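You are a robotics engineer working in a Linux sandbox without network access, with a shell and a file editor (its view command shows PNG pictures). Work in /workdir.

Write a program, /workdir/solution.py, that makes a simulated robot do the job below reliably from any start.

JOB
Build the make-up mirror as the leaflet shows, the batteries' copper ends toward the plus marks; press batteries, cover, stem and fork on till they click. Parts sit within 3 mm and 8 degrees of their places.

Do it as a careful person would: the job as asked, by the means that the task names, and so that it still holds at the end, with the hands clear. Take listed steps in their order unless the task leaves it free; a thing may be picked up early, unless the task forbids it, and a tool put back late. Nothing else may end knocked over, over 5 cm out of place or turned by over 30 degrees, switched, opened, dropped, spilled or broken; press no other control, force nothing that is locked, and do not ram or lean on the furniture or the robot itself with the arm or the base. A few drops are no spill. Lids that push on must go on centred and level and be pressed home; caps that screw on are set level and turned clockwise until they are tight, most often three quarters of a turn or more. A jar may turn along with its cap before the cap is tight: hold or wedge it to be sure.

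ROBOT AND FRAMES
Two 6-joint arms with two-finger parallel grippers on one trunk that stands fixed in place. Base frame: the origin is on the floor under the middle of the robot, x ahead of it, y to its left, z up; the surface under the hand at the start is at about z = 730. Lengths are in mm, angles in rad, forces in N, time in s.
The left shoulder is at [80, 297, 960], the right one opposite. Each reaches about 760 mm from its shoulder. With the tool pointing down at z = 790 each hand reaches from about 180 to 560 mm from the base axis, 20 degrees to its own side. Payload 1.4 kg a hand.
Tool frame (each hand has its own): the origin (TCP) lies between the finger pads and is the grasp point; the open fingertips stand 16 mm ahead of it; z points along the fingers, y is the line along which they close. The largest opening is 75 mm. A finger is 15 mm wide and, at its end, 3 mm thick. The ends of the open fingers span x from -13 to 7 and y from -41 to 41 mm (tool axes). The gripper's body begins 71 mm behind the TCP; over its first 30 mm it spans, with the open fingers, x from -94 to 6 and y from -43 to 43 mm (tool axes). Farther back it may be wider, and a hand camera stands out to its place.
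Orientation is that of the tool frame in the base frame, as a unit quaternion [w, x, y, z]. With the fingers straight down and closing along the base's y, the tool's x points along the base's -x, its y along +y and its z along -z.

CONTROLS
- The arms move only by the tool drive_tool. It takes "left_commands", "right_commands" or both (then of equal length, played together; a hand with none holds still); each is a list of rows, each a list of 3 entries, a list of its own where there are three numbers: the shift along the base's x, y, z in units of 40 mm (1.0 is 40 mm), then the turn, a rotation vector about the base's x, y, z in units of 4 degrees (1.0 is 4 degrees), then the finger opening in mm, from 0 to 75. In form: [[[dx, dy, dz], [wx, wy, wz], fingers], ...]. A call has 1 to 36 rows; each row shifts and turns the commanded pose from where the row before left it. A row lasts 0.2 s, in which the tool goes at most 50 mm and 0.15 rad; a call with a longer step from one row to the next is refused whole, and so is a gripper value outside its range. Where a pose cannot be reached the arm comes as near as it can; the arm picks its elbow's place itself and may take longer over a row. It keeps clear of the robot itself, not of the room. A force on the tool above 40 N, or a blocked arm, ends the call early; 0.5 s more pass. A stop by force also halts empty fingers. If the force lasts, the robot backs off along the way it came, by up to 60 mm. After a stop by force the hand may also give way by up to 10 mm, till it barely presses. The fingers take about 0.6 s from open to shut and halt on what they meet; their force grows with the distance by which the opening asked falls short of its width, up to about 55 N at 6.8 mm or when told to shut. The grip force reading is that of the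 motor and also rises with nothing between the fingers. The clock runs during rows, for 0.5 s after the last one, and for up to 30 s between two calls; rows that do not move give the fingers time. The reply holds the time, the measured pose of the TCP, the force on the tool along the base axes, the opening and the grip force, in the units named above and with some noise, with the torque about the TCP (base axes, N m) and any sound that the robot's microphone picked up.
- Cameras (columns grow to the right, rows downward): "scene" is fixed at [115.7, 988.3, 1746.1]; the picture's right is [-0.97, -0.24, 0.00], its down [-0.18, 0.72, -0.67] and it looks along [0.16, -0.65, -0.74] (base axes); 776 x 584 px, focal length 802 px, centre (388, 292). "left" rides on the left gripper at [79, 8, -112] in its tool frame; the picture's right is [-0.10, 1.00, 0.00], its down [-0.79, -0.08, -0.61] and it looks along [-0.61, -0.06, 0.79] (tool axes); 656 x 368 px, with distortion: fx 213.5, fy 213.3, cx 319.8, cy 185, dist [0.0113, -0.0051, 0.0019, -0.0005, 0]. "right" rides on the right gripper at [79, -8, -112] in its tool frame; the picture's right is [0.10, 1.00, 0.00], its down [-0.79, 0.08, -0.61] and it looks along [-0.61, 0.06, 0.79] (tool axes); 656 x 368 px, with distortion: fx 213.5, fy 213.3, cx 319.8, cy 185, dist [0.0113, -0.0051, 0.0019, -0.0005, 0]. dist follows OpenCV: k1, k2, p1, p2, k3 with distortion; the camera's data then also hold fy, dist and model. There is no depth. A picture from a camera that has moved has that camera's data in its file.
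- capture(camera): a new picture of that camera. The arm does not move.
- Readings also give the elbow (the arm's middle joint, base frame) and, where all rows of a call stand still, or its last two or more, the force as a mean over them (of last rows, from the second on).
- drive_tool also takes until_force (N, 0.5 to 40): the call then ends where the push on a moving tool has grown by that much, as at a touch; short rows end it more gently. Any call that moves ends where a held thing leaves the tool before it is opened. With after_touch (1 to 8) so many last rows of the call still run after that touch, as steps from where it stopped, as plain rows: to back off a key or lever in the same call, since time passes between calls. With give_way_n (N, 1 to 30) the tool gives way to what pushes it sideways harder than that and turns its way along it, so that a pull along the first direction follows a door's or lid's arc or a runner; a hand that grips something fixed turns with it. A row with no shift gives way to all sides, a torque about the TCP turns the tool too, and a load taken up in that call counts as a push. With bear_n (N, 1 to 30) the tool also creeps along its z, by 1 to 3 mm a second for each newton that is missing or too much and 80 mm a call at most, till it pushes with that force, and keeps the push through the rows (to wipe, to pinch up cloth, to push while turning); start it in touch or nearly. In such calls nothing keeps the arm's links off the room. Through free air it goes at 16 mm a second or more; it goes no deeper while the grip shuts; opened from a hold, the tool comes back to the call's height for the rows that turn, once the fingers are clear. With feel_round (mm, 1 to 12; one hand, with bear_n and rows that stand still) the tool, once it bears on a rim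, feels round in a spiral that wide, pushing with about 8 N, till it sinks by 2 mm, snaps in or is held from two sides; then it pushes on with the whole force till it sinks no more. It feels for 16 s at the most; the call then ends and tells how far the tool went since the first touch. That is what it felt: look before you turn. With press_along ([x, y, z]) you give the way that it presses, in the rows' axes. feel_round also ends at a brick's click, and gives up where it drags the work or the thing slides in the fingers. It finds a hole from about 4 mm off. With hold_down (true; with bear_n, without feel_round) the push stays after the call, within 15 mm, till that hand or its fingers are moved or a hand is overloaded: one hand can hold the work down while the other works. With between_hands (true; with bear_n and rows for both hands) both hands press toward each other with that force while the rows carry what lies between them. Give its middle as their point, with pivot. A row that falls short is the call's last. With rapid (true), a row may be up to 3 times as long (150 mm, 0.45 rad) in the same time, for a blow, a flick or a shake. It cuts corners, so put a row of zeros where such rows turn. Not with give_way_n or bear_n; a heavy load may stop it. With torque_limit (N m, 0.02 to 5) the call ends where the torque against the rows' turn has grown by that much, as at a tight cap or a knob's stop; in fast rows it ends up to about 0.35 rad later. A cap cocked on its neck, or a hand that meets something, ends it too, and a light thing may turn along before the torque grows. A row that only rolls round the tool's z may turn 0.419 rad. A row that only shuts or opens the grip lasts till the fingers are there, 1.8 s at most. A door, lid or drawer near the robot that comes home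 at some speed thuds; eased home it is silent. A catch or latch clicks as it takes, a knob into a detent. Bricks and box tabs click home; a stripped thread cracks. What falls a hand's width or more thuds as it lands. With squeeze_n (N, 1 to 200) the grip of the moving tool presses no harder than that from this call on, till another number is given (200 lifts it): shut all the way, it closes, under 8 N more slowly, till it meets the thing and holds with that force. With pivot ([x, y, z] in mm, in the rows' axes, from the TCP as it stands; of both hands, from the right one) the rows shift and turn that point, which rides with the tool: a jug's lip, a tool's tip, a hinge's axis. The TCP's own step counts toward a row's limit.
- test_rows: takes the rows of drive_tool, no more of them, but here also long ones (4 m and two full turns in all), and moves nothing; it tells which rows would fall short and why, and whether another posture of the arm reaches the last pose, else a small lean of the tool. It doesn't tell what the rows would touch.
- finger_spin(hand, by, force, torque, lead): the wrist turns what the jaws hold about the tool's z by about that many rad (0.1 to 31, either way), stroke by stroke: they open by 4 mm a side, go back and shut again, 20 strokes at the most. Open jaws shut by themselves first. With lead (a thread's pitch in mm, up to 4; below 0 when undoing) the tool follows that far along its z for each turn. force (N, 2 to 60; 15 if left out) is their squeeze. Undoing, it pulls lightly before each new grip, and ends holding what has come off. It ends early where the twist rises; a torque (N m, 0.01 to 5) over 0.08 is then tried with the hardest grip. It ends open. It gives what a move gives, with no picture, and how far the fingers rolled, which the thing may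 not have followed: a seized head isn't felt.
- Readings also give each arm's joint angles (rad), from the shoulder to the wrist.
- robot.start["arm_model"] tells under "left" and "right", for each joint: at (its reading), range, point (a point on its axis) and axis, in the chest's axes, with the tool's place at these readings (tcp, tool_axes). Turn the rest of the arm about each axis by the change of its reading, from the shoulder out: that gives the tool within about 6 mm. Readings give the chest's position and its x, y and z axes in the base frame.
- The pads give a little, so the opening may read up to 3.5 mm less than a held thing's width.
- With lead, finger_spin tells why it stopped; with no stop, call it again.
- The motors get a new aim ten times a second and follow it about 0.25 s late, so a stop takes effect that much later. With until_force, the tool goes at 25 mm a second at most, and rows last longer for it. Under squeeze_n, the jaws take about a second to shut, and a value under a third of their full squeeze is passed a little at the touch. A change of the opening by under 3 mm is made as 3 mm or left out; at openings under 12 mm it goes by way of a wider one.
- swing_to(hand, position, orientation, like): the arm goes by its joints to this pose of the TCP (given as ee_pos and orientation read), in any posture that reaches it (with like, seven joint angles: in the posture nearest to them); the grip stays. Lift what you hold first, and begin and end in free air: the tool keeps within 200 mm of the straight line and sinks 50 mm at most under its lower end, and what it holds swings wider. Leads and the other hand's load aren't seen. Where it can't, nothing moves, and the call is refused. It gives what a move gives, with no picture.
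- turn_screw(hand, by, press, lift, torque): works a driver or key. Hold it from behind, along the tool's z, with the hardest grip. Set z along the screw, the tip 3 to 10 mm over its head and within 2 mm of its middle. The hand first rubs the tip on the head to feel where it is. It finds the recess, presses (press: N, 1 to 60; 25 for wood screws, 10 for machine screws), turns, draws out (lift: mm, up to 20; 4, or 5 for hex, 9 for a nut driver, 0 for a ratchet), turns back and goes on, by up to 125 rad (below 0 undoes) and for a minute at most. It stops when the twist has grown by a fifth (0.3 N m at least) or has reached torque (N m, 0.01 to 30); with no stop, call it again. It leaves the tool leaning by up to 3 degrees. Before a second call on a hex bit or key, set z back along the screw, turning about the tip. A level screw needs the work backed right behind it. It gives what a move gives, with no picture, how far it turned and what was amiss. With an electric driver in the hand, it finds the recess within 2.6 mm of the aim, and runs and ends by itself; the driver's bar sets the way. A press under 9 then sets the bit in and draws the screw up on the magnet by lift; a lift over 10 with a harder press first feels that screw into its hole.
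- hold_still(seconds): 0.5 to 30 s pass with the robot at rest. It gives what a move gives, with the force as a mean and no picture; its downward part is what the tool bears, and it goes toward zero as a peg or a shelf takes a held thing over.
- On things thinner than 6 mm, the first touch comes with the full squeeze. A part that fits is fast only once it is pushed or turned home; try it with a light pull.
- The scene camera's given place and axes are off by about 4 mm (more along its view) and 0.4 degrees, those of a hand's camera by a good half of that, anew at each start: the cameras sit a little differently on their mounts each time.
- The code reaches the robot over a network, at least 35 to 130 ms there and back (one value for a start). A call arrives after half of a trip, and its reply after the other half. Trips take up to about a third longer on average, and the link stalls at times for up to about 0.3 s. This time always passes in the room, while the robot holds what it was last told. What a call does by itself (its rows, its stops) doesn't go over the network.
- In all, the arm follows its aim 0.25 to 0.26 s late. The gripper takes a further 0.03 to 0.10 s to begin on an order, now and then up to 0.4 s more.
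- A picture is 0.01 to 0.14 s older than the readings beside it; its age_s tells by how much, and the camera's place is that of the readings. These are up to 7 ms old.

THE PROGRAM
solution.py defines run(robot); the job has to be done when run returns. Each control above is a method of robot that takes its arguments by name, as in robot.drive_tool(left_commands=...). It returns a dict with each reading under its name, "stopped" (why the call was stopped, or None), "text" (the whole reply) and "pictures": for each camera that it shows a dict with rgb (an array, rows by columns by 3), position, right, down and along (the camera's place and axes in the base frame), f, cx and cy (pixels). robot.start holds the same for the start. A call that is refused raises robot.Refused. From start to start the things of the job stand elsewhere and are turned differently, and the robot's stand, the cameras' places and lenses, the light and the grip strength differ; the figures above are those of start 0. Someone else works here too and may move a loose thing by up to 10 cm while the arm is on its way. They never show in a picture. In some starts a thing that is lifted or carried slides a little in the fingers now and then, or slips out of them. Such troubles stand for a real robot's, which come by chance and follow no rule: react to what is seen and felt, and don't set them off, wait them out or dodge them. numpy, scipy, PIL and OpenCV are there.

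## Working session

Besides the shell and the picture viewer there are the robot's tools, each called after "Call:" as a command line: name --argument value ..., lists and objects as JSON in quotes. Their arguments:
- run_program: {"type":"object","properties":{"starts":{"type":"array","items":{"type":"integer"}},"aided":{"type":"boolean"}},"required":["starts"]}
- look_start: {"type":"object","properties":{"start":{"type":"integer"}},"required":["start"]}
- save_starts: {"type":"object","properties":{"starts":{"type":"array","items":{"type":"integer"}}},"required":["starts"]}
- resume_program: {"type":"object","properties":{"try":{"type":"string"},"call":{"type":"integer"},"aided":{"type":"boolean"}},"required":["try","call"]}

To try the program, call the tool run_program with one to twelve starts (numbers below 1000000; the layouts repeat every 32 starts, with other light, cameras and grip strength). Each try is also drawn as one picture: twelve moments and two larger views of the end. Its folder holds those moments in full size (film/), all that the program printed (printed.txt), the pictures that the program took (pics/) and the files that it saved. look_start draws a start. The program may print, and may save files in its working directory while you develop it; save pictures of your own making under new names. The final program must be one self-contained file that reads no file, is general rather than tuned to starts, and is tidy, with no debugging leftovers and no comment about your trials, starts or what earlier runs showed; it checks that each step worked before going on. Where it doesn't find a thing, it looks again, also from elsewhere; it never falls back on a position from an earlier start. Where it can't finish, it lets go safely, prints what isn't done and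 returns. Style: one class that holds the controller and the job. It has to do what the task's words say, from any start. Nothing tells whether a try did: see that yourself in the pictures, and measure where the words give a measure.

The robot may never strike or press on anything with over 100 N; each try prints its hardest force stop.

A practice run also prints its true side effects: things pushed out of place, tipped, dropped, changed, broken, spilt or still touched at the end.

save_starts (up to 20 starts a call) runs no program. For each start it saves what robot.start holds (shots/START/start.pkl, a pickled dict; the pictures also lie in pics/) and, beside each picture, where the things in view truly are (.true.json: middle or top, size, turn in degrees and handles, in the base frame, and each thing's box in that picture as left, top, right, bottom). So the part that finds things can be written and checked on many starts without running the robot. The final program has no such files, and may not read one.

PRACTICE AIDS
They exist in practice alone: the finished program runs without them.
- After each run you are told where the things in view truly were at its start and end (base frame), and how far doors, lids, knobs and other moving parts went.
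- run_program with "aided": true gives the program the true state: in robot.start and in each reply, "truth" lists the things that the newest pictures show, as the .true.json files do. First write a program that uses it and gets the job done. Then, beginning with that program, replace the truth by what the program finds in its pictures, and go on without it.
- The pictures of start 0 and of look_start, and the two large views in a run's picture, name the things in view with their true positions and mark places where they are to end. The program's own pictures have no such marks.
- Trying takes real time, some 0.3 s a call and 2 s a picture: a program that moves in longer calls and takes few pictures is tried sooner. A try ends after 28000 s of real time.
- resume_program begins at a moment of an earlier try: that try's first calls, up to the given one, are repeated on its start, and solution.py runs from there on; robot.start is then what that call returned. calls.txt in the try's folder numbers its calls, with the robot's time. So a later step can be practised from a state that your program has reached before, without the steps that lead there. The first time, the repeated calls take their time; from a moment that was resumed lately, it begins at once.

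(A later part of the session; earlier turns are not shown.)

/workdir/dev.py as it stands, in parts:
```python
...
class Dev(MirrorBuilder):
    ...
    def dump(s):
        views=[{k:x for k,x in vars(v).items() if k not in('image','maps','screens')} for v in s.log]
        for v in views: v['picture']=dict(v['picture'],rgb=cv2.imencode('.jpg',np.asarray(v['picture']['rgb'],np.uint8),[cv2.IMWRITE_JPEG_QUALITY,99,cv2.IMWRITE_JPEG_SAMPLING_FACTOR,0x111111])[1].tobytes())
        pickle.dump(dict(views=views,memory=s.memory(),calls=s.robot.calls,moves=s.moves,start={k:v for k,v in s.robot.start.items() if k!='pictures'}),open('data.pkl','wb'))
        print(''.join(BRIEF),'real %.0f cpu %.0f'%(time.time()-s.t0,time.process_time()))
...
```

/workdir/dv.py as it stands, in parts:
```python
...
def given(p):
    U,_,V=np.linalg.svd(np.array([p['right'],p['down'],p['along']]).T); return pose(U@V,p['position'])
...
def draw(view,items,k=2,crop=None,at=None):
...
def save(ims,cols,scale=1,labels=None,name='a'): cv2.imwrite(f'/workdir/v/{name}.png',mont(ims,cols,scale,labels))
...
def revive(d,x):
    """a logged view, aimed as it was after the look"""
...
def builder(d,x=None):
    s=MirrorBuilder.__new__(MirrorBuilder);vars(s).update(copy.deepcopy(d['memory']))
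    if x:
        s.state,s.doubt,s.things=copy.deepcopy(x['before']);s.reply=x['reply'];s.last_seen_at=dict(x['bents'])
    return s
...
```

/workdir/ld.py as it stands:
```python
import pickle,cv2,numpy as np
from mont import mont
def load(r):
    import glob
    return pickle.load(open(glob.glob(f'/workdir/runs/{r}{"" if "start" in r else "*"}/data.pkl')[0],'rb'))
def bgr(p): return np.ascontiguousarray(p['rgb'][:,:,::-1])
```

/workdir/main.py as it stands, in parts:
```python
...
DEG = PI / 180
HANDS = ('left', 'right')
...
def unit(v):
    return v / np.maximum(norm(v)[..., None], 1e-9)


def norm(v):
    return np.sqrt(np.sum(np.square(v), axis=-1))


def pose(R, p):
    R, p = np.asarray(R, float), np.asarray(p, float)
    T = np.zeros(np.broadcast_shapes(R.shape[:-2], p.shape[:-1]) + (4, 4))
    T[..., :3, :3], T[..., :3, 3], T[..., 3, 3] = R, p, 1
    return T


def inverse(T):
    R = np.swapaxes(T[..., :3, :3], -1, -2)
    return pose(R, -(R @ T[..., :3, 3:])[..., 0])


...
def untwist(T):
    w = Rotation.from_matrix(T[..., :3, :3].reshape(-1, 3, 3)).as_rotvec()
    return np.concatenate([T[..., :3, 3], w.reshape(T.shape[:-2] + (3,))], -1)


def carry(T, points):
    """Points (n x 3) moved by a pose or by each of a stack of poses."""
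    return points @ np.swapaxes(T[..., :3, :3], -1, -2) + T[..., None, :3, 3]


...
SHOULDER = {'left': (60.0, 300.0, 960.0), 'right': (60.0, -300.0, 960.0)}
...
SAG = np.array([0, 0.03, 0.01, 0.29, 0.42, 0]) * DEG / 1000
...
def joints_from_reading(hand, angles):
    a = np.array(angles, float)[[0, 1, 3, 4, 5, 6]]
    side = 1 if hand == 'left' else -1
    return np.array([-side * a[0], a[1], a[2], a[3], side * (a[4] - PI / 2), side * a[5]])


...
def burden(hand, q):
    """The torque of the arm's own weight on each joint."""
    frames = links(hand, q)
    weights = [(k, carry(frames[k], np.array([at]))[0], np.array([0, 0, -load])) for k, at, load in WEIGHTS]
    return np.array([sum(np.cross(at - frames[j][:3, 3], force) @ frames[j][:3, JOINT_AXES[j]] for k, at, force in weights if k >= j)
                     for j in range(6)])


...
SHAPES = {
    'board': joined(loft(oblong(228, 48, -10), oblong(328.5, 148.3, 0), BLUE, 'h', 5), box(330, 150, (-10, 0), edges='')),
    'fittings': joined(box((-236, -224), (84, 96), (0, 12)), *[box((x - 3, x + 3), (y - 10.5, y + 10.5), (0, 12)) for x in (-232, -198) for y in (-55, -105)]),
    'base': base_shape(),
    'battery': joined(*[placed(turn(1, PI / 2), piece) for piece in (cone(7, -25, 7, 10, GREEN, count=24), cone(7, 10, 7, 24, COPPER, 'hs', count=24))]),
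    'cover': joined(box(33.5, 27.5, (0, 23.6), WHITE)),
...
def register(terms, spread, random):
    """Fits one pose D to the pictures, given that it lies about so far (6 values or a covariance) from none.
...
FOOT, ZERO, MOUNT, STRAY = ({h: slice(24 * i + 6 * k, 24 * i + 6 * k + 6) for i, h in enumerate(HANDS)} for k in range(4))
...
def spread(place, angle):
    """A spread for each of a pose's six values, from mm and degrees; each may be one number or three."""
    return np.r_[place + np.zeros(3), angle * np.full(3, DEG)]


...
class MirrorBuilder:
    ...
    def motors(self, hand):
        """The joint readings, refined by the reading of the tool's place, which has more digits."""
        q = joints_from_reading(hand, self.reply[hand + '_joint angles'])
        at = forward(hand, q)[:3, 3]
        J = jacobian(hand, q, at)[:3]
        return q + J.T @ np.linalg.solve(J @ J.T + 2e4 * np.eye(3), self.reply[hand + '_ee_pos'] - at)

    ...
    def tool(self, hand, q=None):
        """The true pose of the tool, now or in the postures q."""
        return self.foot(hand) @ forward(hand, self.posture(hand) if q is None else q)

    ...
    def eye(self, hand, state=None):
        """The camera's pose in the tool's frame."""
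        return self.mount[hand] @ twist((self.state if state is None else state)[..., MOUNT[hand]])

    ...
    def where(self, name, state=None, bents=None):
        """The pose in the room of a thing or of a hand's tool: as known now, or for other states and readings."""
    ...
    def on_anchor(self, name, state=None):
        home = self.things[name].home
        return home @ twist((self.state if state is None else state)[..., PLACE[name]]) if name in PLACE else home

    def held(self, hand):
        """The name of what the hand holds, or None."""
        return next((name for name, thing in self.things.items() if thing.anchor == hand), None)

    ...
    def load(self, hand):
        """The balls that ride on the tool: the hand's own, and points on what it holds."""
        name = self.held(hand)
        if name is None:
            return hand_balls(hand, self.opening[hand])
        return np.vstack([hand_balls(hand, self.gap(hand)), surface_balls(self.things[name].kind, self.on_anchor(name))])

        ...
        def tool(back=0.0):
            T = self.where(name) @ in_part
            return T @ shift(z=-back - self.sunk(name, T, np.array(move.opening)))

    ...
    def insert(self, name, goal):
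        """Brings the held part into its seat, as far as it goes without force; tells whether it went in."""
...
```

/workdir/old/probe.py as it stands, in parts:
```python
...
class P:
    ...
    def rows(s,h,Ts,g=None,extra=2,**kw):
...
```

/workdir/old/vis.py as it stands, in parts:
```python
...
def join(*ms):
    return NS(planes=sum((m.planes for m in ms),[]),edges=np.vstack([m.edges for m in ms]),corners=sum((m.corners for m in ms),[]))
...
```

View /workdir/v/a.png

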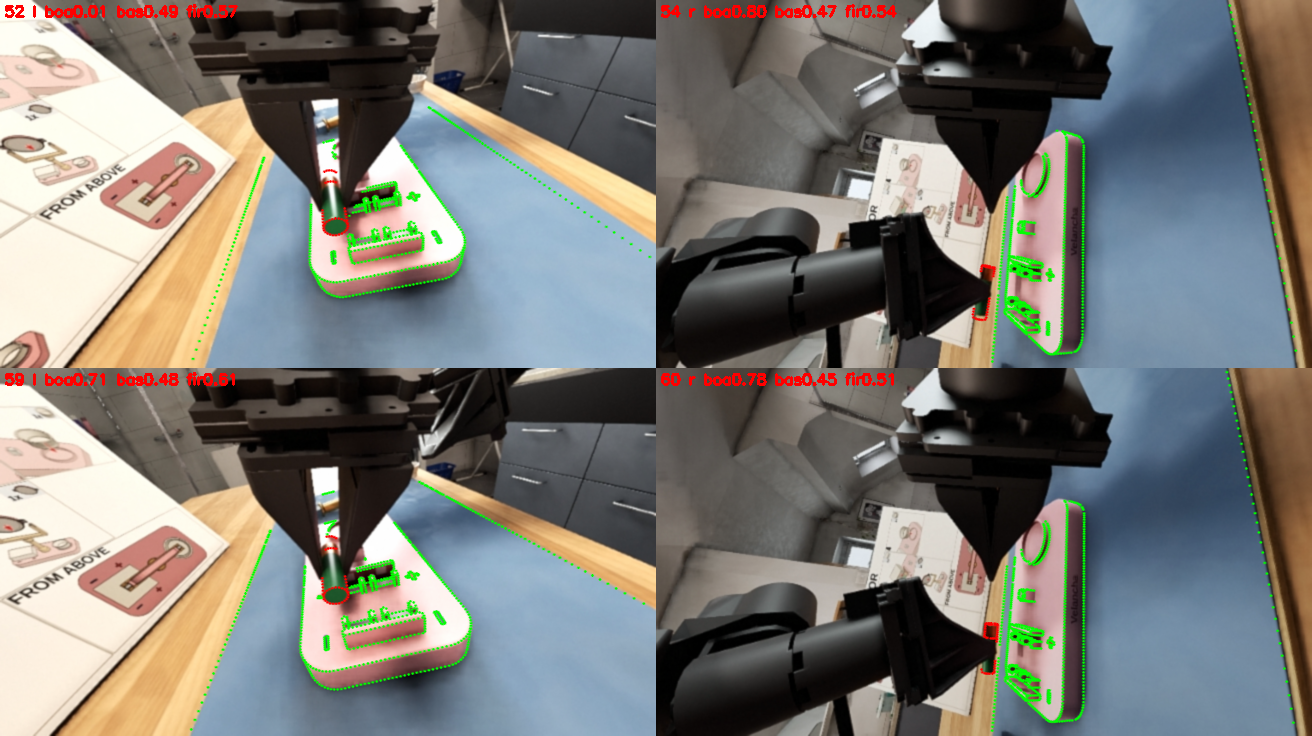

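```bash
cd /workdir && cut -c1-170 runs/029_start76/log.txt | head -30; cat > t50.py <<'EOF'
from dv import *
import sys
np.set_printoptions(precision=1)
d=load(sys.argv[1])
for x in d['views']:
    if x['hand'][0]==sys.argv[2] and int(sys.argv[3])<=x['call']<=int(sys.argv[4]):
        h=x['hand'];st=x['before'][0];r=x['reply']
        q=joints_from_reading(h,r[h+'_joint angles'])
        print(x['call'],'q',q/DEG,'b',(x['bents'][h]-q)/DEG,'Z',st[ZERO[h]]/DEG,'F',np.array(r[h+'_contact_force']),' '.join('%s%.2f%s'%(m[:3],a[0],'!'*int(a[2])) for m,a in x['scores'].items()),x['picture'].get('age_s'))
EOF
python t50.py 029_start76 l 0 170
```

```text
  35 plan first  l w14 tilt 8 25 cost 2.4 seat
  47 upset first battery [ 0.8  0.   2.  -0.  -7.9  0.1] 0.57
  51 peck False t1(-0.6 -0.0 16.0) (0.2 4.8 10.4)
  52 upset base [  7.2 -13.8   0.    0.    0.   -1.2] 0.49
  54 upset base [-9.6 13.7  0.   0.   0.   1.1] 0.47
  54 upset first battery [-8.4  0.2  3.2  0.1  5.6  0.2] 0.54
  58 peck False t0(-0.8 0.0 16.0) (0.3 2.5 13.8) j(0.1 1.9 13.9)
  59 upset base [ 4.4 -2.9  0.   0.   0.  -0.1] 0.48
  59 upset first battery [ 5.  -0.1  1.5 -0.1 -7.4 -0.1] 0.61
  60 upset first battery [ 0.4 -0.1 -3.2 -0.   6.  -0.5] 0.51
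  64 peck False t0(1.3 -0.4 16.6) (1.7 2.2 12.3) j(1.9 1.6 12.2)
  75 peck True t4(4.7 -2.8 14.3) (-0.9 -0.5 6.7) (-1.2 0.4 6.9) j(-0.5 -1.3 6.9)
  78 press True 2 13N[-0.5  1.4 -5. ]
  81 upset first battery [-2.4  2.  -0.5  0.1 -0.2 -0.2] 0.53
  81 first battery DONE  t=150
  81 plan second r w14 tilt 11 15 cost 1.7 seat
  93 upset base [-6.4  3.4  0.   0.   0.   0.1] 0.53
  100 peck True t0(-0.3 -0.1 16.0) (0.3 0.1 6.9) j(1.1 -0.1 6.0) (0.6 -0.1 5.9) j(0.3 -0.3 3.9)
  102 press True 1 5N[-0.5  0.2 -2.9]
  105 second battery DONE  t=198
  105 plan cover l w55 tilt 24 24 cost 1.3 seat
  128 peck True t4(-0.3 1.4 17.4) (0.3 0.9 16.0) j(-1.4 -1.0 6.2) (-0.1 0.5 2.9)
  133 press True 4 20N[-3.2 -0.  -0.6]
  136 cover DONE  t=262
  136 plan dish r w57 tilt 10 10 cost 0.4 seat
  146 upset base [-4.1  2.7  0.   0.   0.  -0.2] 0.73
  155 peck True t4(-0.5 1.1 10.1) (0.4 -0.3 1.5) (-0.5 0.1 0.3)
  164 upset base [ 6.7 -1.   0.   0.   0.   0.1] 0.80
  164 dish DONE [-0.8  0.1  0.8 -0.1  0.  -0.2] t=312
  164 plan stem r w18 tilt 33 30 cost 6.0 spot
5 q [-30.9  16.6  90.7  73.1  -0.6  31.5] b [-0.1  0.3  0.   0.   0.  -0. ] Z [0. 0. 0. 0. 0. 0.] F [ 0.9 -1.7  0.6] boa0.38 0.048
23 q [-20.5  30.3  76.4  56.4  -3.1  31. ] b [ 0.1  0.2  0.1  0.2  0.1 -0. ] Z [-0.2  0.1  0.2 -3.5 -2.3 -1. ] F [-2.9  1.3 -0.3] boa0.62 bas0.54 0.051
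25 q [ -4.6  14.  116.7  22.  -38.8  51.5] b [-0.1  0.3  0.   0.3  0.2 -0. ] Z [ 0.2  0.3  0.2 -3.5 -2.1 -1.5] F [ 1.8 -0.4  0. ] boa0.60 bas0.51 0.039
27 q [-21.    1.3 133.9   7.   18.1  96.1] b [ 0.3  0.2 -0.   0.3 -0.1 -0. ] Z [ 0.3  0.3 -0.  -3.3 -2.2 -1.6] F [1.7 0.2 0. ] boa0.50 0.049
29 q [ 25.7  38.3  77.3  55.5 -40.3  93.8] b [-0.1  0.3  0.1  0.1  0.3  0. ] Z [ 0.3  0.3  0.1 -3.3 -2.1 -1.7] F [-2.2 -2.4 -0.8] boa0.51 0.045
31 q [ -9.6  49.9  47.4  73.3   0.9 110.4] b [ 0.2  0.4  0.1  0.1 -0.  -0. ] Z [ 0.2  0.3 -0.1 -3.2 -2.1 -1.7] F [-4.3  2.1 -0.7] boa0.47 0.043
33 q [-43.4  50.7  46.4  81.   44.3   1.9] b [ 0.1  0.3  0.   0.  -0.3  0. ] Z [ 0.2  0.4 -0.3 -3.  -2.2 -1.7] F [-2.2  2.2 -0.3] boa0.68 bas0.51 0.028
35 q [-61.3  35.5  86.9  34.9  37.6 -50.4] b [ 0.1  0.4  0.   0.2 -0.1  0. ] Z [ 0.2  0.3 -0.3 -3.  -2.4 -1.7] F [ 2.  -3.1  0.5] boa0.66 bas0.52 0.034
37 q [ -45.7   43.    81.4   60.9   -6.5 -100.5] b [-0.1  0.3  0.1 -0.   0.1  0. ] Z [ 0.1  0.3 -0.4 -3.  -2.4 -1.6] F [-2.5  1.6 -0.1] boa0.62 bas0.77 fir0.68 0.035
39 q [-47.2  46.7  85.   52.9  -5.6 -99.4] b [ 0.2  0.3  0.  -0.   0.  -0. ] Z [ 0.1  0.2 -0.3 -3.  -2.4 -1.6] F [-0.1 -0.2  0.7] boa0.58 bas0.61 fir0.62 0.041
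43 q [-47.3  45.9  85.1  53.9  -6.4 -99.5] b [ 0.1  0.5  0.1 -0.   0.  -0. ] Z [ 0.1  0.2 -0.2 -3.  -2.4 -1.6] F [ 0.3 -1.1 -1.1] boa0.71 fir0.76 0.028
45 q [-27.9  63.8  43.   56.7 -12.8 -57.3] b [-0.1  0.3  0.   0.2  0.  -0. ] Z [ 0.1  0.2 -0.2 -3.  -2.4 -1.6] F [-1.6  1.5 -0.3] boa0.69 bas0.52 fir0.58 0.023
47 q [-28.6  65.1  45.3  52.6 -13.5 -57.1] b [ 0.2  0.4  0.   0.2  0.1 -0. ] Z [ 0.2  0.3 -0.2 -3.3 -2.5 -1.7] F [0.  0.5 0.2] boa0.69 bas0.50 fir0.57! 0.021
52 q [-30.7  73.1  26.3  65.6  -5.6 -56.1] b [ 0.2  0.5  0.1  0.1  0.  -0. ] Z [ 0.2  0.3 -0.2 -3.3 -2.5 -1.7] F [ 3.1 -2.  -1.4] boa0.01 bas0.49! fir0.57 0.022
59 q [-29.8  69.1  35.6  58.1 -10.9 -56.8] b [ 0.1  0.7  0.   0.2  0.  -0. ] Z [ 0.1  0.4 -0.2 -3.4 -2.5 -1.7] F [-0.9  0.3 -1.5] boa0.71 bas0.48! fir0.61! 0.043
65 q [-30.2  68.   37.8  58.5 -10.1 -55.9] b [ 0.   0.6  0.1  0.2  0.1 -0. ] Z [ 0.2  0.3  0.1 -3.7 -2.5 -1.9] F [ 1.  -0.6 -2.3] boa0.70 bas0.50 fir0.56 0.021
81 q [-28.3  64.4  39.6  62.3 -11.6 -57.8] b [-0.   0.6  0.   0.2  0.1  0. ] Z [ 0.3  0.3  0.2 -3.7 -2.5 -1.9] F [ 3.7 -2.5  0.5] boa0.70 bas0.51 fir0.53! 0.025
108 q [-25.3  37.9  98.6  46.8  27.1 -81.6] b [ 0.2  0.3  0.  -0.  -0.2  0. ] Z [ 0.2  0.2  0.2 -3.6 -2.5 -1.9] F [-0.2 -0.1  0.5] boa0.66 bas0.40 cov0.95 0.021
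110 q [-22.4  43.1 100.4  40.5  27.1 -83.8] b [-0.1  0.3  0.1  0.  -0.1  0. ] Z [ 0.2  0.2  0.  -3.5 -2.5 -1.9] F [-0.5  0.   1.3] boa0.68 bas0.45 cov0.96 0.038
114 q [-20.6  41.8 100.4  41.   26.2 -86.1] b [ 0.1  0.4  0.1  0.  -0.1  0. ] Z [ 0.2  0.2 -0.1 -3.3 -2.5 -1.9] F [ 0.7  0.6 -0.7] boa0.68 bas0.47 cov0.92 0.044
118 q [-18.8  61.4  53.4  58.5 -20.  114.9] b [-0.   0.3  0.1  0.1  0.2 -0. ] Z [ 0.2  0.2 -0.1 -3.2 -2.5 -1.9] F [-3.8  1.3  0.6] boa0.64 bas0.82 cov0.66 0.039
120 q [-19.3  63.8  53.1  56.  -20.  114.9] b [ 0.2  0.4  0.1  0.1  0.1 -0. ] Z [ 0.2  0.3 -0.1 -3.2 -2.5 -1.9] F [-3.9  0.3  0.3] boa0.66 bas0.79 cov0.81 0.03
136 q [-16.9  60.4  56.2  58.  -21.4 113.1] b [-0.   0.5  0.   0.   0.2  0. ] Z [ 0.2  0.2 -0.1 -3.2 -2.6 -1.9] F [-0.3  0.2 -1.6] boa0.64 bas0.71 cov0.86 0.024
```

```bash
cd /workdir && cat > t51.py <<'EOF'
from dv import *
import sys
np.set_printoptions(precision=1)
for run in sys.argv[1:]:
    try: d=load(run)
    except Exception as e: continue
    m=d['memory']['mount'];E=[]
    for x in d['views']:
        h=x['hand'];r=x['reply'];w,a,b,c=r[h+'_orientation']
        T=pose(Rotation.from_quat([a,b,c,w]).as_matrix(),r[h+'_ee_pos'])
        e=untwist(inverse(T)@given(x['picture'])@inverse(m[h]))/spread(1,1);E.append(e)
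        if norm(e[:3])>.8 or norm(e[3:])>.4: print(run,x['call'],h,e)
    print(run,np.round(np.median(np.abs(E),0),2).tolist(),x['picture']['right'],x['picture']['position'])
EOF
python t51.py 029_start76 029_start90 028_start37 026_start33 029_start70; python - <<'EOF'
import sys;sys.path.insert(0,'/workdir')
from dv import *
d=load('029_start76')
for n,name,k,r in d['calls']:
    if 46<=n<=58 and name!='capture': print(n,list(k)[0][0],len(list(k.values())[0]),r['time_s'],joints_from_reading('left',r['left_joint angles'])/DEG,r['left_ee_pos'],r['left_contact_force'],[t['centre'] for t in r.get('truth',[]) if 'batt' in t['name']])
EOF
```

```text
029_start76 65 left [ 0.  -0.6  0.5 -0.  -0.   0.1]
029_start76 236 right [ 0.9 -0.2 -0.1 -0.1 -0.  -0. ]
029_start76 249 right [ 0.7  0.5 -0.  -0.   0.  -0.1]
029_start76 [0.16, 0.19, 0.2, 0.04, 0.04, 0.06] [1.  0.1 0.1] [ 462.4  -29.4 1096.5]
028_start37 10 right [-0.3  1.  -0.  -0.1  0.1 -0.1]
028_start37 229 left [ 0.5  0.3  0.7 -0.1  0.1 -0. ]
028_start37 240 right [-0.9  0.1  0.2  0.1 -0.  -0. ]
028_start37 302 right [ 0.3  0.4 -1.   0.1  0.  -0.2]
028_start37 [0.21, 0.2, 0.17, 0.06, 0.03, 0.05] [-0.3  0.9 -0.4] [ 413.5 -109.5 1053.2]
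026_start33 66 left [ 1.5  0.2  0.8 -0.   0.2 -0. ]
026_start33 103 left [ 0.6 -0.7 -0.   0.2  0.  -0.1]
026_start33 427 left [ 1.   0.1 -0.2 -0.   0.3  0.2]
026_start33 443 left [ 0.8  0.5 -0.   0.   0.1  0.1]
026_start33 546 left [-2.  -0.5  0.   0.  -0.1 -0.2]
026_start33 599 right [ 0.7  0.1 -0.7  0.   0.1  0.1]
026_start33 624 right [-0.3 -0.7  0.4  0.2  0.1  0.1]
026_start33 746 right [-0.1 -0.8  0.2  0.1 -0.1  0.1]
026_start33 747 right [-0.2 -0.8  0.2  0.1 -0.1  0.1]
026_start33 [0.18, 0.16, 0.11, 0.07, 0.06, 0.06] [-0.1  0.8  0.6] [ 294.5    6.  1033.6]
46 l 5 97.3 [-28.59  65.09  45.32  52.6  -13.51 -57.12] [549.0, 30.2, 801.4] [0.0, 0.5, 0.2] [[552.0, 26.0, 793.0], [383.0, 107.0, 747.0], [451.0, 273.0, 752.0]]
48 l 8 99.9 [-30.6   75.11  25.78  65.72  -5.72 -56.21] [551.8, 32.1, 798.5] [-2.4, 1.9, -0.1] [[566.0, 38.0, 785.0], [383.0, 107.0, 747.0], [451.0, 273.0, 752.0]]
49 l 2 101.0 [-30.42  75.    25.78  65.72  -6.29 -55.58] [551.8, 32.6, 798.9] [-2.1, 0.5, -1.2] [[565.0, 37.0, 785.0], [383.0, 107.0, 747.0], [451.0, 273.0, 752.0]]
50 l 5 102.6 [-30.6   74.48  28.07  62.68  -5.6  -56.09] [555.8, 30.2, 794.0] [2.8, -1.7, 0.2] [[568.0, 35.0, 780.0], [383.0, 107.0, 747.0], [451.0, 273.0, 752.0]]
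51 l 4 104.1 [-30.71  73.11  26.3   65.6   -5.6  -56.09] [554.6, 29.4, 814.4] [3.1, -2.0, -1.4] [[568.0, 35.0, 801.0], [383.0, 107.0, 747.0], [451.0, 273.0, 752.0]]
53 r 24 110.2 [-30.71  73.11  26.3   65.6   -5.6  -56.09] [554.6, 29.4, 814.4] [3.8, -1.8, -0.3] [[568.0, 35.0, 801.0], [383.0, 107.0, 747.0], [451.0, 273.0, 752.0]]
55 l 6 112.4 [-29.28  68.7   39.19  55.41 -11.22 -56.78] [554.6, 27.1, 797.1] [4.9, -2.9, -1.0] [[559.0, 23.0, 786.0], [383.0, 107.0, 747.0], [451.0, 273.0, 752.0]]
56 l 5 114.0 [-29.28  68.98  39.59  54.2  -11.28 -56.89] [555.8, 25.3, 792.5] [0.3, 2.1, 6.6] [[561.0, 22.0, 783.0], [383.0, 107.0, 747.0], [451.0, 273.0, 752.0]]
57 l 12 117.1 [-29.28  69.39  38.9   55.   -11.39 -56.78] [555.1, 25.7, 792.5] [-0.7, 1.5, 3.3] [[561.0, 22.0, 783.0], [383.0, 107.0, 747.0], [451.0, 273.0, 752.0]]
58 l 4 118.7 [-29.79  69.1   35.58  58.1  -10.87 -56.78] [555.4, 22.0, 809.2] [-0.9, 0.3, -1.5] [[564.0, 23.0, 798.0], [383.0, 107.0, 747.0], [451.0, 273.0, 752.0]]
```

```bash
cd /workdir && ls -la runs/02*/data.pkl | awk '{print $5,$9}' | tr '\n' ' '; cat > t52.py <<'EOF'
"""tangential error of held parts (truth) against the swing motor"""
from dv import *
import sys
np.set_printoptions(precision=2)
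def episodes(d):
    out=[];cur=None;V=[v for v in d['views'] if 'after' in v and 'before' in v]
    for n,name,k,r in d['calls']:
        if name!='drive_tool': continue
        v=[v for v in V if v['call']<n]
        if not v: continue
        v=v[-1];held=[(m,t) for m,t in v['before'][2].items() if t.anchor in HANDS]
        if not held: cur=None;continue
        m,t=held[0];h=t.anchor
        if h+'_commands' not in k or k[h+'_commands'][-1][2]>0: continue
        if cur is None or cur['name']!=m:
            s=builder(d,v);cur=dict(name=m,h=h,rows=[],s=s);out.append(cur)
        s=cur['s'];s.reply=r;q=s.motors(h);Q=q+SAG*burden(h,q)+s.state[ZERO[h]]
        T=s.tool(h,Q)@s.on_anchor(m);S=SHAPES[t.kind];p=carry(T,((S.low+S.high)/2)[None])[0]
        c=[np.array(x['centre']) for x in r.get('truth',[]) if x['name'].split()[-1]==t.kind]
        if not c: continue
        c=min(c,key=lambda c:norm(c-p));rad=(p-SHOULDER[h])*(1,1,0);tan=np.cross((0,0,1),unit(rad))
        cur['rows'].append((n,q[0]/DEG,(c-p)@tan/norm(rad)/DEG,(c-p)@unit(rad),(c-p)[2],len(k[h+'_commands']),burden(h,q)[3:]))
    return out
if __name__=='__main__':
  for run in sys.argv[1:]:
    print(run)
    for e in episodes(load(run)):
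        R=np.array([r[:6] for r in e['rows']])
        if len(R)>4: print(' ',e['name'][:5],e['h'][0],' '.join('%+.1f:%+.1f'%(a,b) for a,b in list(zip(np.diff(R[:,1],prepend=R[0,1]),R[:,2]-np.median(R[:,2])))[:16]))
EOF
python t52.py 029_start76 028_start37 026_start33
```

```text
15849789 runs/020_start34/data.pkl 21519885 runs/021_start34/data.pkl 23252 runs/022_start34/data.pkl 23252 runs/022_start39/data.pkl 23252 runs/022_start44/data.pkl 31002216 runs/024_start34/data.pkl 21272182 runs/026_start32/data.pkl 50376378 runs/026_start33/data.pkl 20659665 runs/027_start33/data.pkl 64594016 runs/027_start35/data.pkl 10862336 runs/028_start32/data.pkl 11027506 runs/028_start35/data.pkl 17354616 runs/028_start36/data.pkl 27247387 runs/028_start37/data.pkl 22230179 runs/029_start73/data.pkl 19034268 runs/029_start76/data.pkl 029_start76
  first l +0.0:-0.5 -0.7:-0.4 -2.0:+1.0 +0.2:+0.8 -0.2:+0.8 -0.1:+0.9 +1.5:-0.3 -0.1:-0.2 +0.0:-0.2 -0.5:+0.3 -0.5:+0.0 +0.2:-0.2 +0.0:-0.2 -0.1:-0.1 +0.8:+0.1 -0.1:+0.3
  secon r +0.0:+0.2 +0.4:+0.0 -0.3:+0.2 +0.2:-0.1 -0.0:+0.0 +0.0:+0.0 +0.0:-0.1 +0.0:-0.1 +0.0:-0.1
  cover l +0.0:-0.1 +2.4:-0.1 +0.4:-0.0 -0.5:+0.3 +0.0:+0.3 +0.3:+0.0 +0.0:-0.1 -0.0:+0.0 +0.0:+0.0 -0.3:+0.2 +0.2:-0.0 -0.0:+0.0 +0.0:-0.0 -0.0:-0.1 -0.1:-0.0 +0.0:+0.0
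  dish r +0.0:-0.1 +0.4:-0.0 -0.1:-0.1 +0.1:-0.0 -0.0:+0.0 +0.0:-0.0 -0.0:+0.0 -0.3:+0.3 +0.2:+0.1 +0.0:+0.1
  stem r +0.0:-0.0 +9.8:-0.0 +0.3:-0.1 +4.8:+0.0 -0.1:+0.1 +0.1:-0.0 -0.0:-0.0 +0.0:+0.0 +0.0:+0.0 -0.3:+0.3 +0.2:+0.1 -0.0:+0.1 +0.0:-0.1 -0.1:-0.1 +0.1:+0.0
028_start37
  first l +0.0:+0.3 -0.0:+0.3 -0.0:+0.2 +0.3:+0.0 +0.1:-0.0 -0.3:+0.2 +0.2:-0.0 -0.1:+0.0 +0.0:+0.2 +0.4:-0.0 -0.1:+0.0 +0.0:+0.0 -0.0:-0.0 -0.0:-0.0 -0.1:+0.1 +0.1:-0.1
  secon l +0.0:+0.2 +0.7:-0.1 -0.3:+0.2 +0.3:-0.0 -0.0:+0.0 -0.0:+0.0 -0.5:+0.1 +0.3:-0.2 +0.0:-0.1 +0.0:-0.0 -0.0:+0.0 -0.0:-0.0
  cover l +0.0:-0.1 -0.4:+0.3 +0.3:+0.0 +0.1:-0.0 -0.1:+0.0 -0.3:+0.3 +0.2:+0.1 +0.1:-0.1 -0.3:+0.2 +0.3:+0.0 +0.0:-0.1 -0.3:+0.2 +0.2:+0.1 +0.0:+0.1 -0.4:+0.2 +0.2:+0.0
  dish r +0.0:+0.4 +0.5:-0.1 -0.1:+0.0 +0.0:-0.0 +0.0:-0.1 -0.0:+0.1
  stem r +0.0:-0.1 +0.1:-0.0 -0.4:+0.2 +0.2:+0.0 -0.0:+0.1 -0.0:+0.0 -0.1:-0.0 -0.1:-0.1 +0.0:-0.0 -0.1:+0.0 +0.1:-0.0 -0.2:+0.0
  fork l +0.0:+0.1 +0.1:+0.0 -0.6:+0.2 +0.2:-0.1 -0.4:+0.1 +0.1:-0.1 -0.0:-0.1
  mirro r +0.0:+0.1 -0.0:+0.1 +0.7:-0.0 -0.1:+0.2 +0.0:+0.2 -0.6:+0.1 +0.0:+0.2 -0.1:+0.2 +0.6:-0.1 -0.2:+0.1 -0.0:+0.2 -0.1:+0.1 +0.0:+0.1 +0.1:+0.1 -0.6:-0.1 -0.1:+0.0
026_start33
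  first l +0.0:+0.2 +0.1:+0.1 -0.0:+0.1 +0.0:+0.0 +0.1:-0.1 -0.1:-0.0 +0.0:-0.1 +0.0:+0.0 -0.1:-0.0 +0.0:-0.0
  secon l +0.0:+0.1 +0.6:-0.2 -0.2:-0.1 -0.1:-0.0 -0.1:+0.0 +0.0:-0.0 -0.1:+0.1 +0.1:-0.0 -0.1:+0.1 -0.0:+0.0
  cover l +0.0:+0.3 +0.4:-0.0 +0.0:-0.1 +0.0:-0.1 +0.0:+0.0 -0.0:+0.0 +0.1:-0.2 +0.4:-0.0 +0.1:-0.1 +0.1:-0.0 -0.2:+0.1 -0.0:+0.2 +0.2:-0.1 +0.1:-0.1 -0.2:+0.1 +0.2:-0.1
  dish r +0.0:-0.3 -0.4:+0.0 +0.1:-0.0 -0.1:+0.0 +0.0:+0.0 +0.1:+0.0 +0.1:-0.1
  stem l +0.0:-0.2 -0.3:+0.1 -0.0:+0.1 -0.0:+0.1 -0.0:+0.0 -0.0:+0.1 +0.0:+0.1 +0.0:+0.0 +0.1:-0.1 -0.0:+0.1 -0.0:+0.1 -0.0:+0.1 +0.0:+0.1 -0.0:+0.1 +0.0:+0.1 -0.0:+0.1
  fork l +0.0:+0.2 +0.0:+0.2 +0.5:-0.1 -0.2:+0.1 -0.1:+0.3 -0.0:+0.2 -0.0:+0.2 +0.0:+0.3 +0.3:+0.0 -0.2:+0.1 +0.3:-0.1 +0.1:-0.0 +0.0:-0.0 -0.1:-0.1 +0.1:-0.1 -0.3:+0.3
  fork l +0.0:+0.2 -0.4:+0.1 +0.1:+0.0 +0.3:-0.2 -0.2:+0.0 +0.2:-0.2 -0.2:+0.1 -0.1:-0.0 +0.3:-0.2 -0.2:-0.1 -0.0:+0.0 -0.0:+0.0 -0.0:+0.0 +0.3:-0.2 -0.2:-0.1 -0.1:+0.0
  mirro r +0.0:+0.4 -1.8:+0.4 +2.5:+0.1 -0.2:+0.2 -0.0:+0.2 -0.0:+0.2 +0.0:+0.1 +0.2:-0.0 -0.2:+0.2 +0.3:+0.0 +0.1:-0.1 +0.1:-0.1 -0.2:+0.1 +0.0:+0.2 +0.0:+0.2 +0.0:+0.2
  mirro r +0.0:-0.2 -1.9:+0.1 +1.3:-0.2 -0.5:+0.1 +0.1:+0.0 +0.0:-0.0 -0.0:-0.1 +0.0:+0.0 -0.0:+0.0
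```

```bash
cd /workdir && cat > t53.py <<'EOF'
"""free camera fit per view -> joint errors"""
from dv import *
import sys
np.set_printoptions(precision=1)
def freefit(d,x,s):
    v=revive(d,x);h=v.hand;s.reply=x['reply'];q=s.motors(h);Q=q+SAG*burden(h,q)+s.state[ZERO[h]]
    C=s.tool(h,Q)@s.eye(h);v.camera=C
    v.screens=[(n,S,s.tool(h,Q) if n==h else T,g) for n,S,T,g in v.screens]
    J=untwist(inverse(C)@s.tool(h,Q+1e-4*np.eye(6))@s.eye(h)).T/1e-4
    cover=J@np.diag((np.array([.5,.3,.3,1,1,1])*DEG)**2)@J.T
    f=register([(v,n,SHAPES[n],np.eye(4),inverse(C)@W[n]) for n in W],cover,s.random)
    Ji=np.linalg.inv(J);post=Ji@np.linalg.inv(np.linalg.inv(cover)+.5*f.information)@Ji.T
    return q,-Ji@untwist(f.pose),np.sqrt(np.diag(post)),f.score
if __name__=='__main__':
    d=load(sys.argv[1]);x0=[x for x in d['views'] if 'leaflet' in x['before'][2]][0];s=builder(d,x0);W={n:s.where(n) for n in('board','base')}
    for x in d['views']:
        if x['hand'][0]==sys.argv[2] and int(sys.argv[3])<=x['call']<=int(sys.argv[4]):
            q,e,sd,sc=freefit(d,x,s)
            print(x['call'],np.rint(q/DEG).astype(int),'err',e/DEG,'sd %.1f'%(sd.max()/DEG),'tau',np.round(burden(x['hand'],q)[3:]).astype(int),'%.2f'%sc)
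EOF
export OMP_NUM_THREADS=1 OPENBLAS_NUM_THREADS=1; python t53.py 029_start76 l 20 140; python t53.py 029_start76 r 7 170
```

```text
23 [-20  30  76  56  -3  31] err [ 0.1 -0.   0.  -0.   0.1 -0. ] sd 0.2 tau [614  54  -6] 0.56
25 [ -5  14 117  22 -39  52] err [-0.3 -0.1 -0.1  0.1  0.3  0.4] sd 0.3 tau [850 435 -22] 0.51
27 [-21   1 134   7  18  96] err [ 0.1 -0.  -0.  -0.   0.2  0. ] sd 0.5 tau [1222 -161  -20] 0.51
29 [ 26  38  77  56 -40  94] err [-0.2 -0.1 -0.   0.1  0.2  0.1] sd 0.3 tau [355 504  -3] 0.50
31 [-10  50  47  73   1 110] err [ 0.1 -0.   0.   0.1  0.2  0.1] sd 0.4 tau [410  17  -5] 0.47
33 [-43  51  46  81  44   2] err [ 0.2 -0.1  0.   0.  -0.2 -0. ] sd 0.3 tau [ 118 -524   22] 0.56
35 [-61  36  87  35  38 -50] err [ 0.1  0.   0.1 -0.  -0.   0.1] sd 0.3 tau [ 731 -440   20] 0.55
37 [ -46   43   81   61   -7 -100] err [-0.1 -0.1 -0.   0.4 -0.3 -0.1] sd 0.3 tau [-78  55  -2] 0.67
39 [-47  47  85  53  -6 -99] err [ 0.3 -0.1 -0.   0.5 -0.6 -0.2] sd 0.3 tau [-55  42  -2] 0.60
43 [ -47   46   85   54   -6 -100] err [-0.  -0.   0.   0.4 -0.4  0.1] sd 0.4 tau [-65  53  -2] 0.73
45 [-28  64  43  57 -13 -57] err [ 0.2  0.1  0.  -0.1  0.1 -0.1] sd 0.2 tau [607 135   4] 0.56
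47 [-29  65  45  53 -14 -57] err [ 0.3 -0.1  0.1 -0.2  0.2  0.1] sd 0.2 tau [620 143   4] 0.54
52 [-31  73  26  66  -6 -56] err [ 1.7  0.5 -0.  -1.3 -0.4 -0.2] sd 0.3 tau [562  46   5] 0.38
59 [-30  69  36  58 -11 -57] err [ 1.1  0.4 -0.3 -0.5 -0.2 -0.1] sd 0.3 tau [628 111   5] 0.47
65 [-30  68  38  59 -10 -56] err [ 0.7  0.4 -0.3 -0.2 -0.1 -0. ] sd 0.2 tau [581 102   4] 0.52
81 [-28  64  40  62 -12 -58] err [ 0.3  0.2 -0.2 -0.1  0.2  0.2] sd 0.2 tau [518 122   3] 0.55
108 [-25  38  99  47  27 -82] err [ 0.1 -0.3  0.4  0.1 -0.2  0.2] sd 0.3 tau [ -17 -369    0] 0.55
110 [-22  43 100  41  27 -84] err [-0.1 -0.3  0.4 -0.1 -0.3 -0. ] sd 0.3 tau [ -39 -369   -1] 0.58
114 [-21  42 100  41  26 -86] err [-0.  -0.3  0.4 -0.  -0.2 -0. ] sd 0.3 tau [ -12 -359   -1] 0.59
118 [-19  61  53  59 -20 115] err [ 0.1 -0.3  0.3  0.3  0.2 -0.6] sd 0.3 tau [319 282   1] 0.65
120 [-19  64  53  56 -20 115] err [ 0.1 -0.2  0.2  0.1  0.3 -0.1] sd 0.2 tau [330 281   1] 0.68
136 [-17  60  56  58 -21 113] err [-0.5 -0.2  0.3  0.2  0.7 -0.1] sd 0.3 tau [279 300   2] 0.58
8 [ 31  16  91  73   1 -31] err [-0.1  0.1 -0.  -0.3 -0.2  0.2] sd 0.4 tau [ 40 -23   0] 0.41
10 [ -6  27 101  39  43 -52] err [ 0.1 -0.1 -0.1  0.2 -0.1  0.2] sd 0.2 tau [ 457 -520   19] 0.55
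12 [  6   9 133 -13  24 -71] err [-0.1  0.2  0.2 -0.3 -0.   0. ] sd 0.3 tau [1464 -207   25] 0.64
14 [ 13  13 106  27 -17 -90] err [-0.  -0.  -0.  -0.   0.  -0.2] sd 0.5 tau [1123  162   17] 0.65
16 [  15   43   53   71  -25 -108] err [-0.1 -0.1 -0.   0.7  0.  -0.4] sd 0.4 tau [510 278  10] 0.62
18 [ -27   45   65   73   37 -109] err [ 0.1  0.1  0.  -0.3 -0.  -0.1] sd 0.3 tau [  20 -473   -7] 0.72
20 [-17  47  68  66  48 -21] err [-0.1 -0.1 -0.1  0.1 -0.1  0.1] sd 0.3 tau [  51 -561   21] 0.56
54 [  26   35  148  -78    4 -100] err [-0.6 -0.4  0.5 -0.3  0.6 -0.1] sd 0.3 tau [1850  -21   30] 0.52
60 [  26   35  148  -78    4 -100] err [-0.6 -0.3  0.5 -0.3  0.6 -0. ] sd 0.3 tau [1850  -20   30] 0.51
67 [ 25  33 127 -29   9 -96] err [ 0.1  0.1  0.4 -0.2  0.2 -0.1] sd 0.3 tau [1486  -96   23] 0.48
84 [ 54  56  57  52  -5 -38] err [ 0.4 -0.   0.3  0.3 -0.1 -0.6] sd 0.3 tau [548  46   3] 0.56
86 [ 53  61  57  48  -5 -38] err [ 0.5 -0.1  0.3  0.8  0.3 -0.3] sd 0.3 tau [551  45   3] 0.42
91 [ 53  60  56  48  -5 -38] err [ 0.1  0.1  0.5  0.6  0.4 -0.2] sd 0.3 tau [578  46   3] 0.45
93 [38 62 44 52  6 54] err [ 0.5  0.   0.1  1.7  0.8 -0.8] sd 0.3 tau [786 -55  -8] 0.27
95 [38 64 46 48  6 54] err [ 0.7 -0.2  0.1  2.3 -0.6 -1.3] sd 0.3 tau [791 -46  -8] 0.29
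105 [38 58 52 47  5 54] err [ 0.3 -0.1  0.3  1.6  0.1 -1.4] sd 0.3 tau [820 -41  -9] 0.35
138 [ -8  17 119  30   8  44] err [-0.   0.1  0.  -0.1 -0.2 -0.2] sd 0.5 tau [534 -82  -2] 0.63
140 [ -7  24 120  23   8  43] err [-0.1  0.   0.1  0.  -0.1  0.1] sd 0.5 tau [482 -81  -2] 0.52
144 [ -7  24 118  24   8  43] err [ 0.2  0.1  0.1  0.2 -0.2 -0.1] sd 0.5 tau [482 -83  -2] 0.64
146 [24 63 42 61  8 37] err [ 0.1 -0.   0.2  2.9 -0.5 -0.6] sd 0.3 tau [534 -85  -1] 0.35
148 [24 66 41 58  7 37] err [-0.3  0.2  0.3  2.3  0.8 -0.1] sd 0.3 tau [561 -73  -2] 0.35
159 [24 61 44 59  7 37] err [ 0.9  0.   0.3  2.5 -1.1 -0.7] sd 0.3 tau [588 -69  -2] 0.38
162 [24 59 48 50  9 40] err [-0.1 -0.   0.2  2.4 -0.  -0. ] sd 0.3 tau [797 -94  -4] 0.45
164 [ 37  57  59  25 -48 -60] err [ 1.  -0.4  0.2  1.3  0.  -1.4] sd 0.3 tau [1111  420    8] 0.66
166 [ 16  28 111   3 -14  12] err [ 0.3 -0.1  0.3 -0.2  0.3  0.1] sd 0.3 tau [1165  152  -10] 0.47
168 [ 15  36 108  -1 -13  13] err [ 0.3 -0.1  0.3 -0.1  0.3  0.1] sd 0.3 tau [1171  146  -10] 0.47
```

```bash
cd /workdir && export OMP_NUM_THREADS=1 OPENBLAS_NUM_THREADS=1; python - <<'EOF'
from dv import *
d=load('029_start76');last=None
for n,name,k,r in d['calls']:
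    t=[(t['name'],t['centre'],t.get('yaw',t.get('turn'))) for t in r.get('truth',[]) if 'base' in t['name']]
    if t and t!=last: print(n,t);last=t
print([t['name'] for t in r['truth']])
x0=[x for x in d['views'] if 'leaflet' in x['before'][2]][0];s=builder(d,x0);W={n:s.where(n) for n in('board','base')};ims=[];lab=[]
for x in d['views']:
    if x['call'] in(86,93,146,164):
        v=revive(d,x);h=v.hand;s.reply=x['reply'];q=s.motors(h);Q=q+SAG*burden(h,q)+s.state[ZERO[h]];v.camera=s.tool(h,Q)@s.eye(h)
        ims.append(draw(v,[(n,SHAPES[n],W[n],(0,255,0)) for n in W],1));lab.append(str(x['call']))
save(ims,2,1,lab)
EOF
```

```text
1 [('mirror base', [544.0, -38.0, 758.0], -87.0)]
134 [('mirror base', [545.0, -37.0, 758.0], -87.0)]
['earring dish', 'round mirror', 'battery', 'battery', 'battery cover', 'mirror stem', 'mirror fork', 'mirror base', 'blue work board', 'face cloth', 'make-up mirror leaflet']
```

View /workdir/v/a.png

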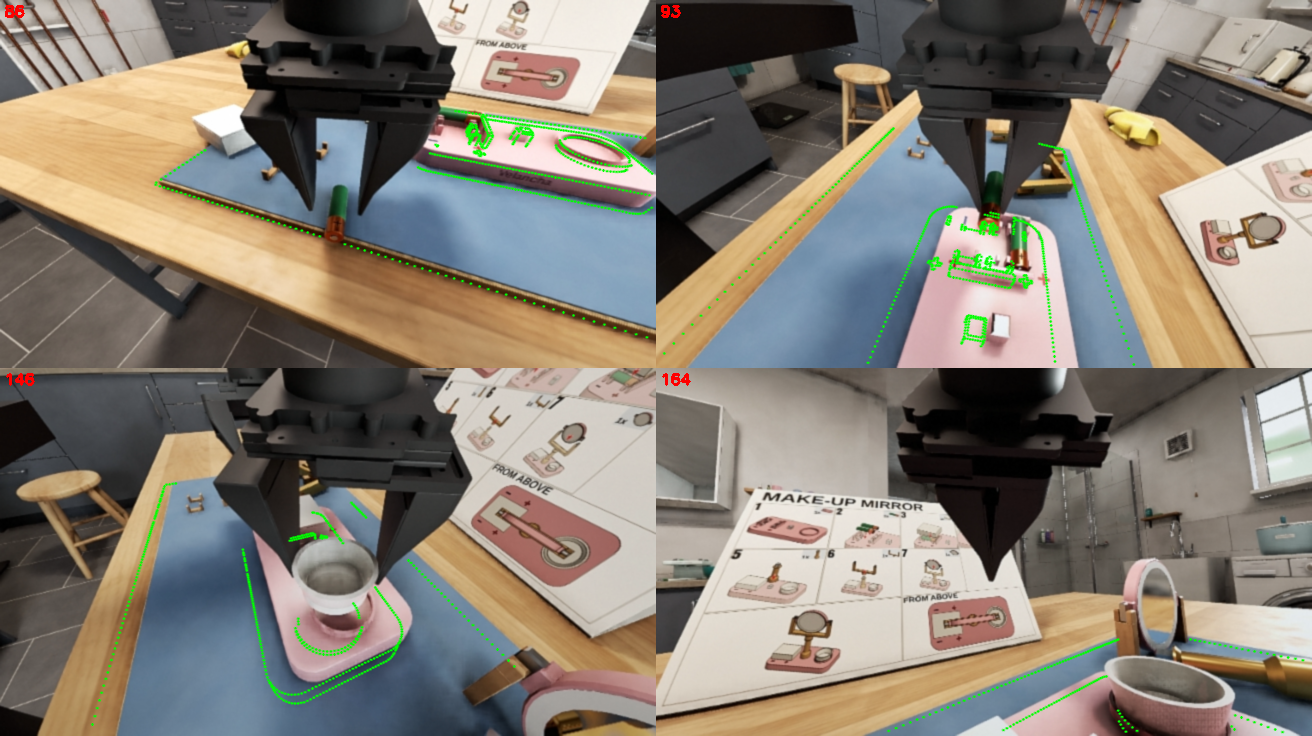

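```bash
cd /workdir && cat > t54.py <<'EOF'
"""dataset: camera pose in the board's frame for each logged view, with motors and their history"""
from dv import *
import sys
for run in sys.argv[1:]:
    d=load(run);V=[x for x in d['views'] if 'after' in x and 'base' in x['after']]
    x0=[x for x in V if 'leaflet' in x['before'][2]][0];s=builder(d,x0);rel=s.on_anchor('base');rows=[];b0=None
    for x in V:
        tb=[np.array(t['centre']) for t in x['truth'] or [] if 'base' in t['name']]
        if tb:
            b0=tb[0] if b0 is None else b0
            if norm(tb[0]-b0)>1.5: break
        v=revive(d,x);h=v.hand;s.reply=x['reply'];best=None
        for M in (inverse(v.cam)@v.after['board'][1],inverse(v.cam)@v.after['base'][1]@inverse(rel)):
            f=register([(v,'board',SHAPES['board'],np.eye(4),M),(v,'base',SHAPES['base'],np.eye(4),M@rel)],spread(3,.8),s.random);f.M=f.pose@M
            best=f if best is None or f.score>best.score else best
        hist=[joints_from_reading(h,r[h+'_joint angles']) for n,name,k,r in d['calls'] if n<x['call'] and name=='drive_tool']
        held=[t.kind for t in x['before'][2].values() if t.anchor==h]
        rows.append(dict(call=x['call'],h=h,q=s.motors(h),bent=x['bents'][h],M=best.M,info=best.information,score=best.score,support=best.support,hist=np.array(hist),held=held))
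    tr=[t for x in V for t in x['truth'] or [] if 'board' in t['name']][:1]
    pickle.dump(dict(rows=rows,mount=s.mount,board=s.where('board'),state=s.state,truth=tr),open('cache/k_%s.pkl'%run,'wb'))
    print(run,len(rows),np.round(np.percentile([r['score'] for r in rows],[5,25,50]),2),tr and (tr[0]['centre'],tr[0].get('yaw')),s.where('board')[:3,3],flush=True)
EOF
export OMP_NUM_THREADS=1 OPENBLAS_NUM_THREADS=1; (python t54.py 029_start76 028_start37 028_start36 028_start32 027_start33 &  python t54.py 029_start73 026_start33 028_start35 026_start32 027_start35; wait) 2>&1 | tail -20
```

```text
029_start73 67 [0.47 0.59 0.68] ([401.0, -73.0, 766.0], -89.0) [401.63 -75.33 740.  ]
029_start76 70 [0.41 0.54 0.59] ([524.0, -39.0, 766.0], -87.0) [523.43 -46.45 740.  ]
028_start37 91 [0.43 0.56 0.63] ([469.0, -30.0, 766.0], -87.0) [471.27 -29.72 740.  ]
028_start36 61 [0.54 0.6  0.67] ([465.0, 106.0, 766.0], -87.0) [459.53 110.17 740.  ]
026_start33 175 [0.   0.5  0.58] ([430.0, -24.0, 766.0], -84.0) [427.79 -25.71 740.  ]
028_start35 36 [0.51 0.54 0.59] ([392.0, 48.0, 766.0], -84.0) [392.36  48.74 740.  ]
028_start32 35 [0.37 0.46 0.5 ] ([402.0, 111.0, 766.0], -86.0) [400.18 109.33 740.  ]
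027_start33 63 [0.   0.49 0.57] ([430.0, -24.0, 766.0], -84.0) [424.57 -26.18 740.  ]
026_start32 62 [0.37 0.47 0.54] ([402.0, 111.0, 766.0], -86.0) [400.38 110.09 740.  ]
027_start35 126 [0.48 0.53 0.61] ([392.0, 48.0, 766.0], -84.0) [391.97  48.52 740.  ]
```

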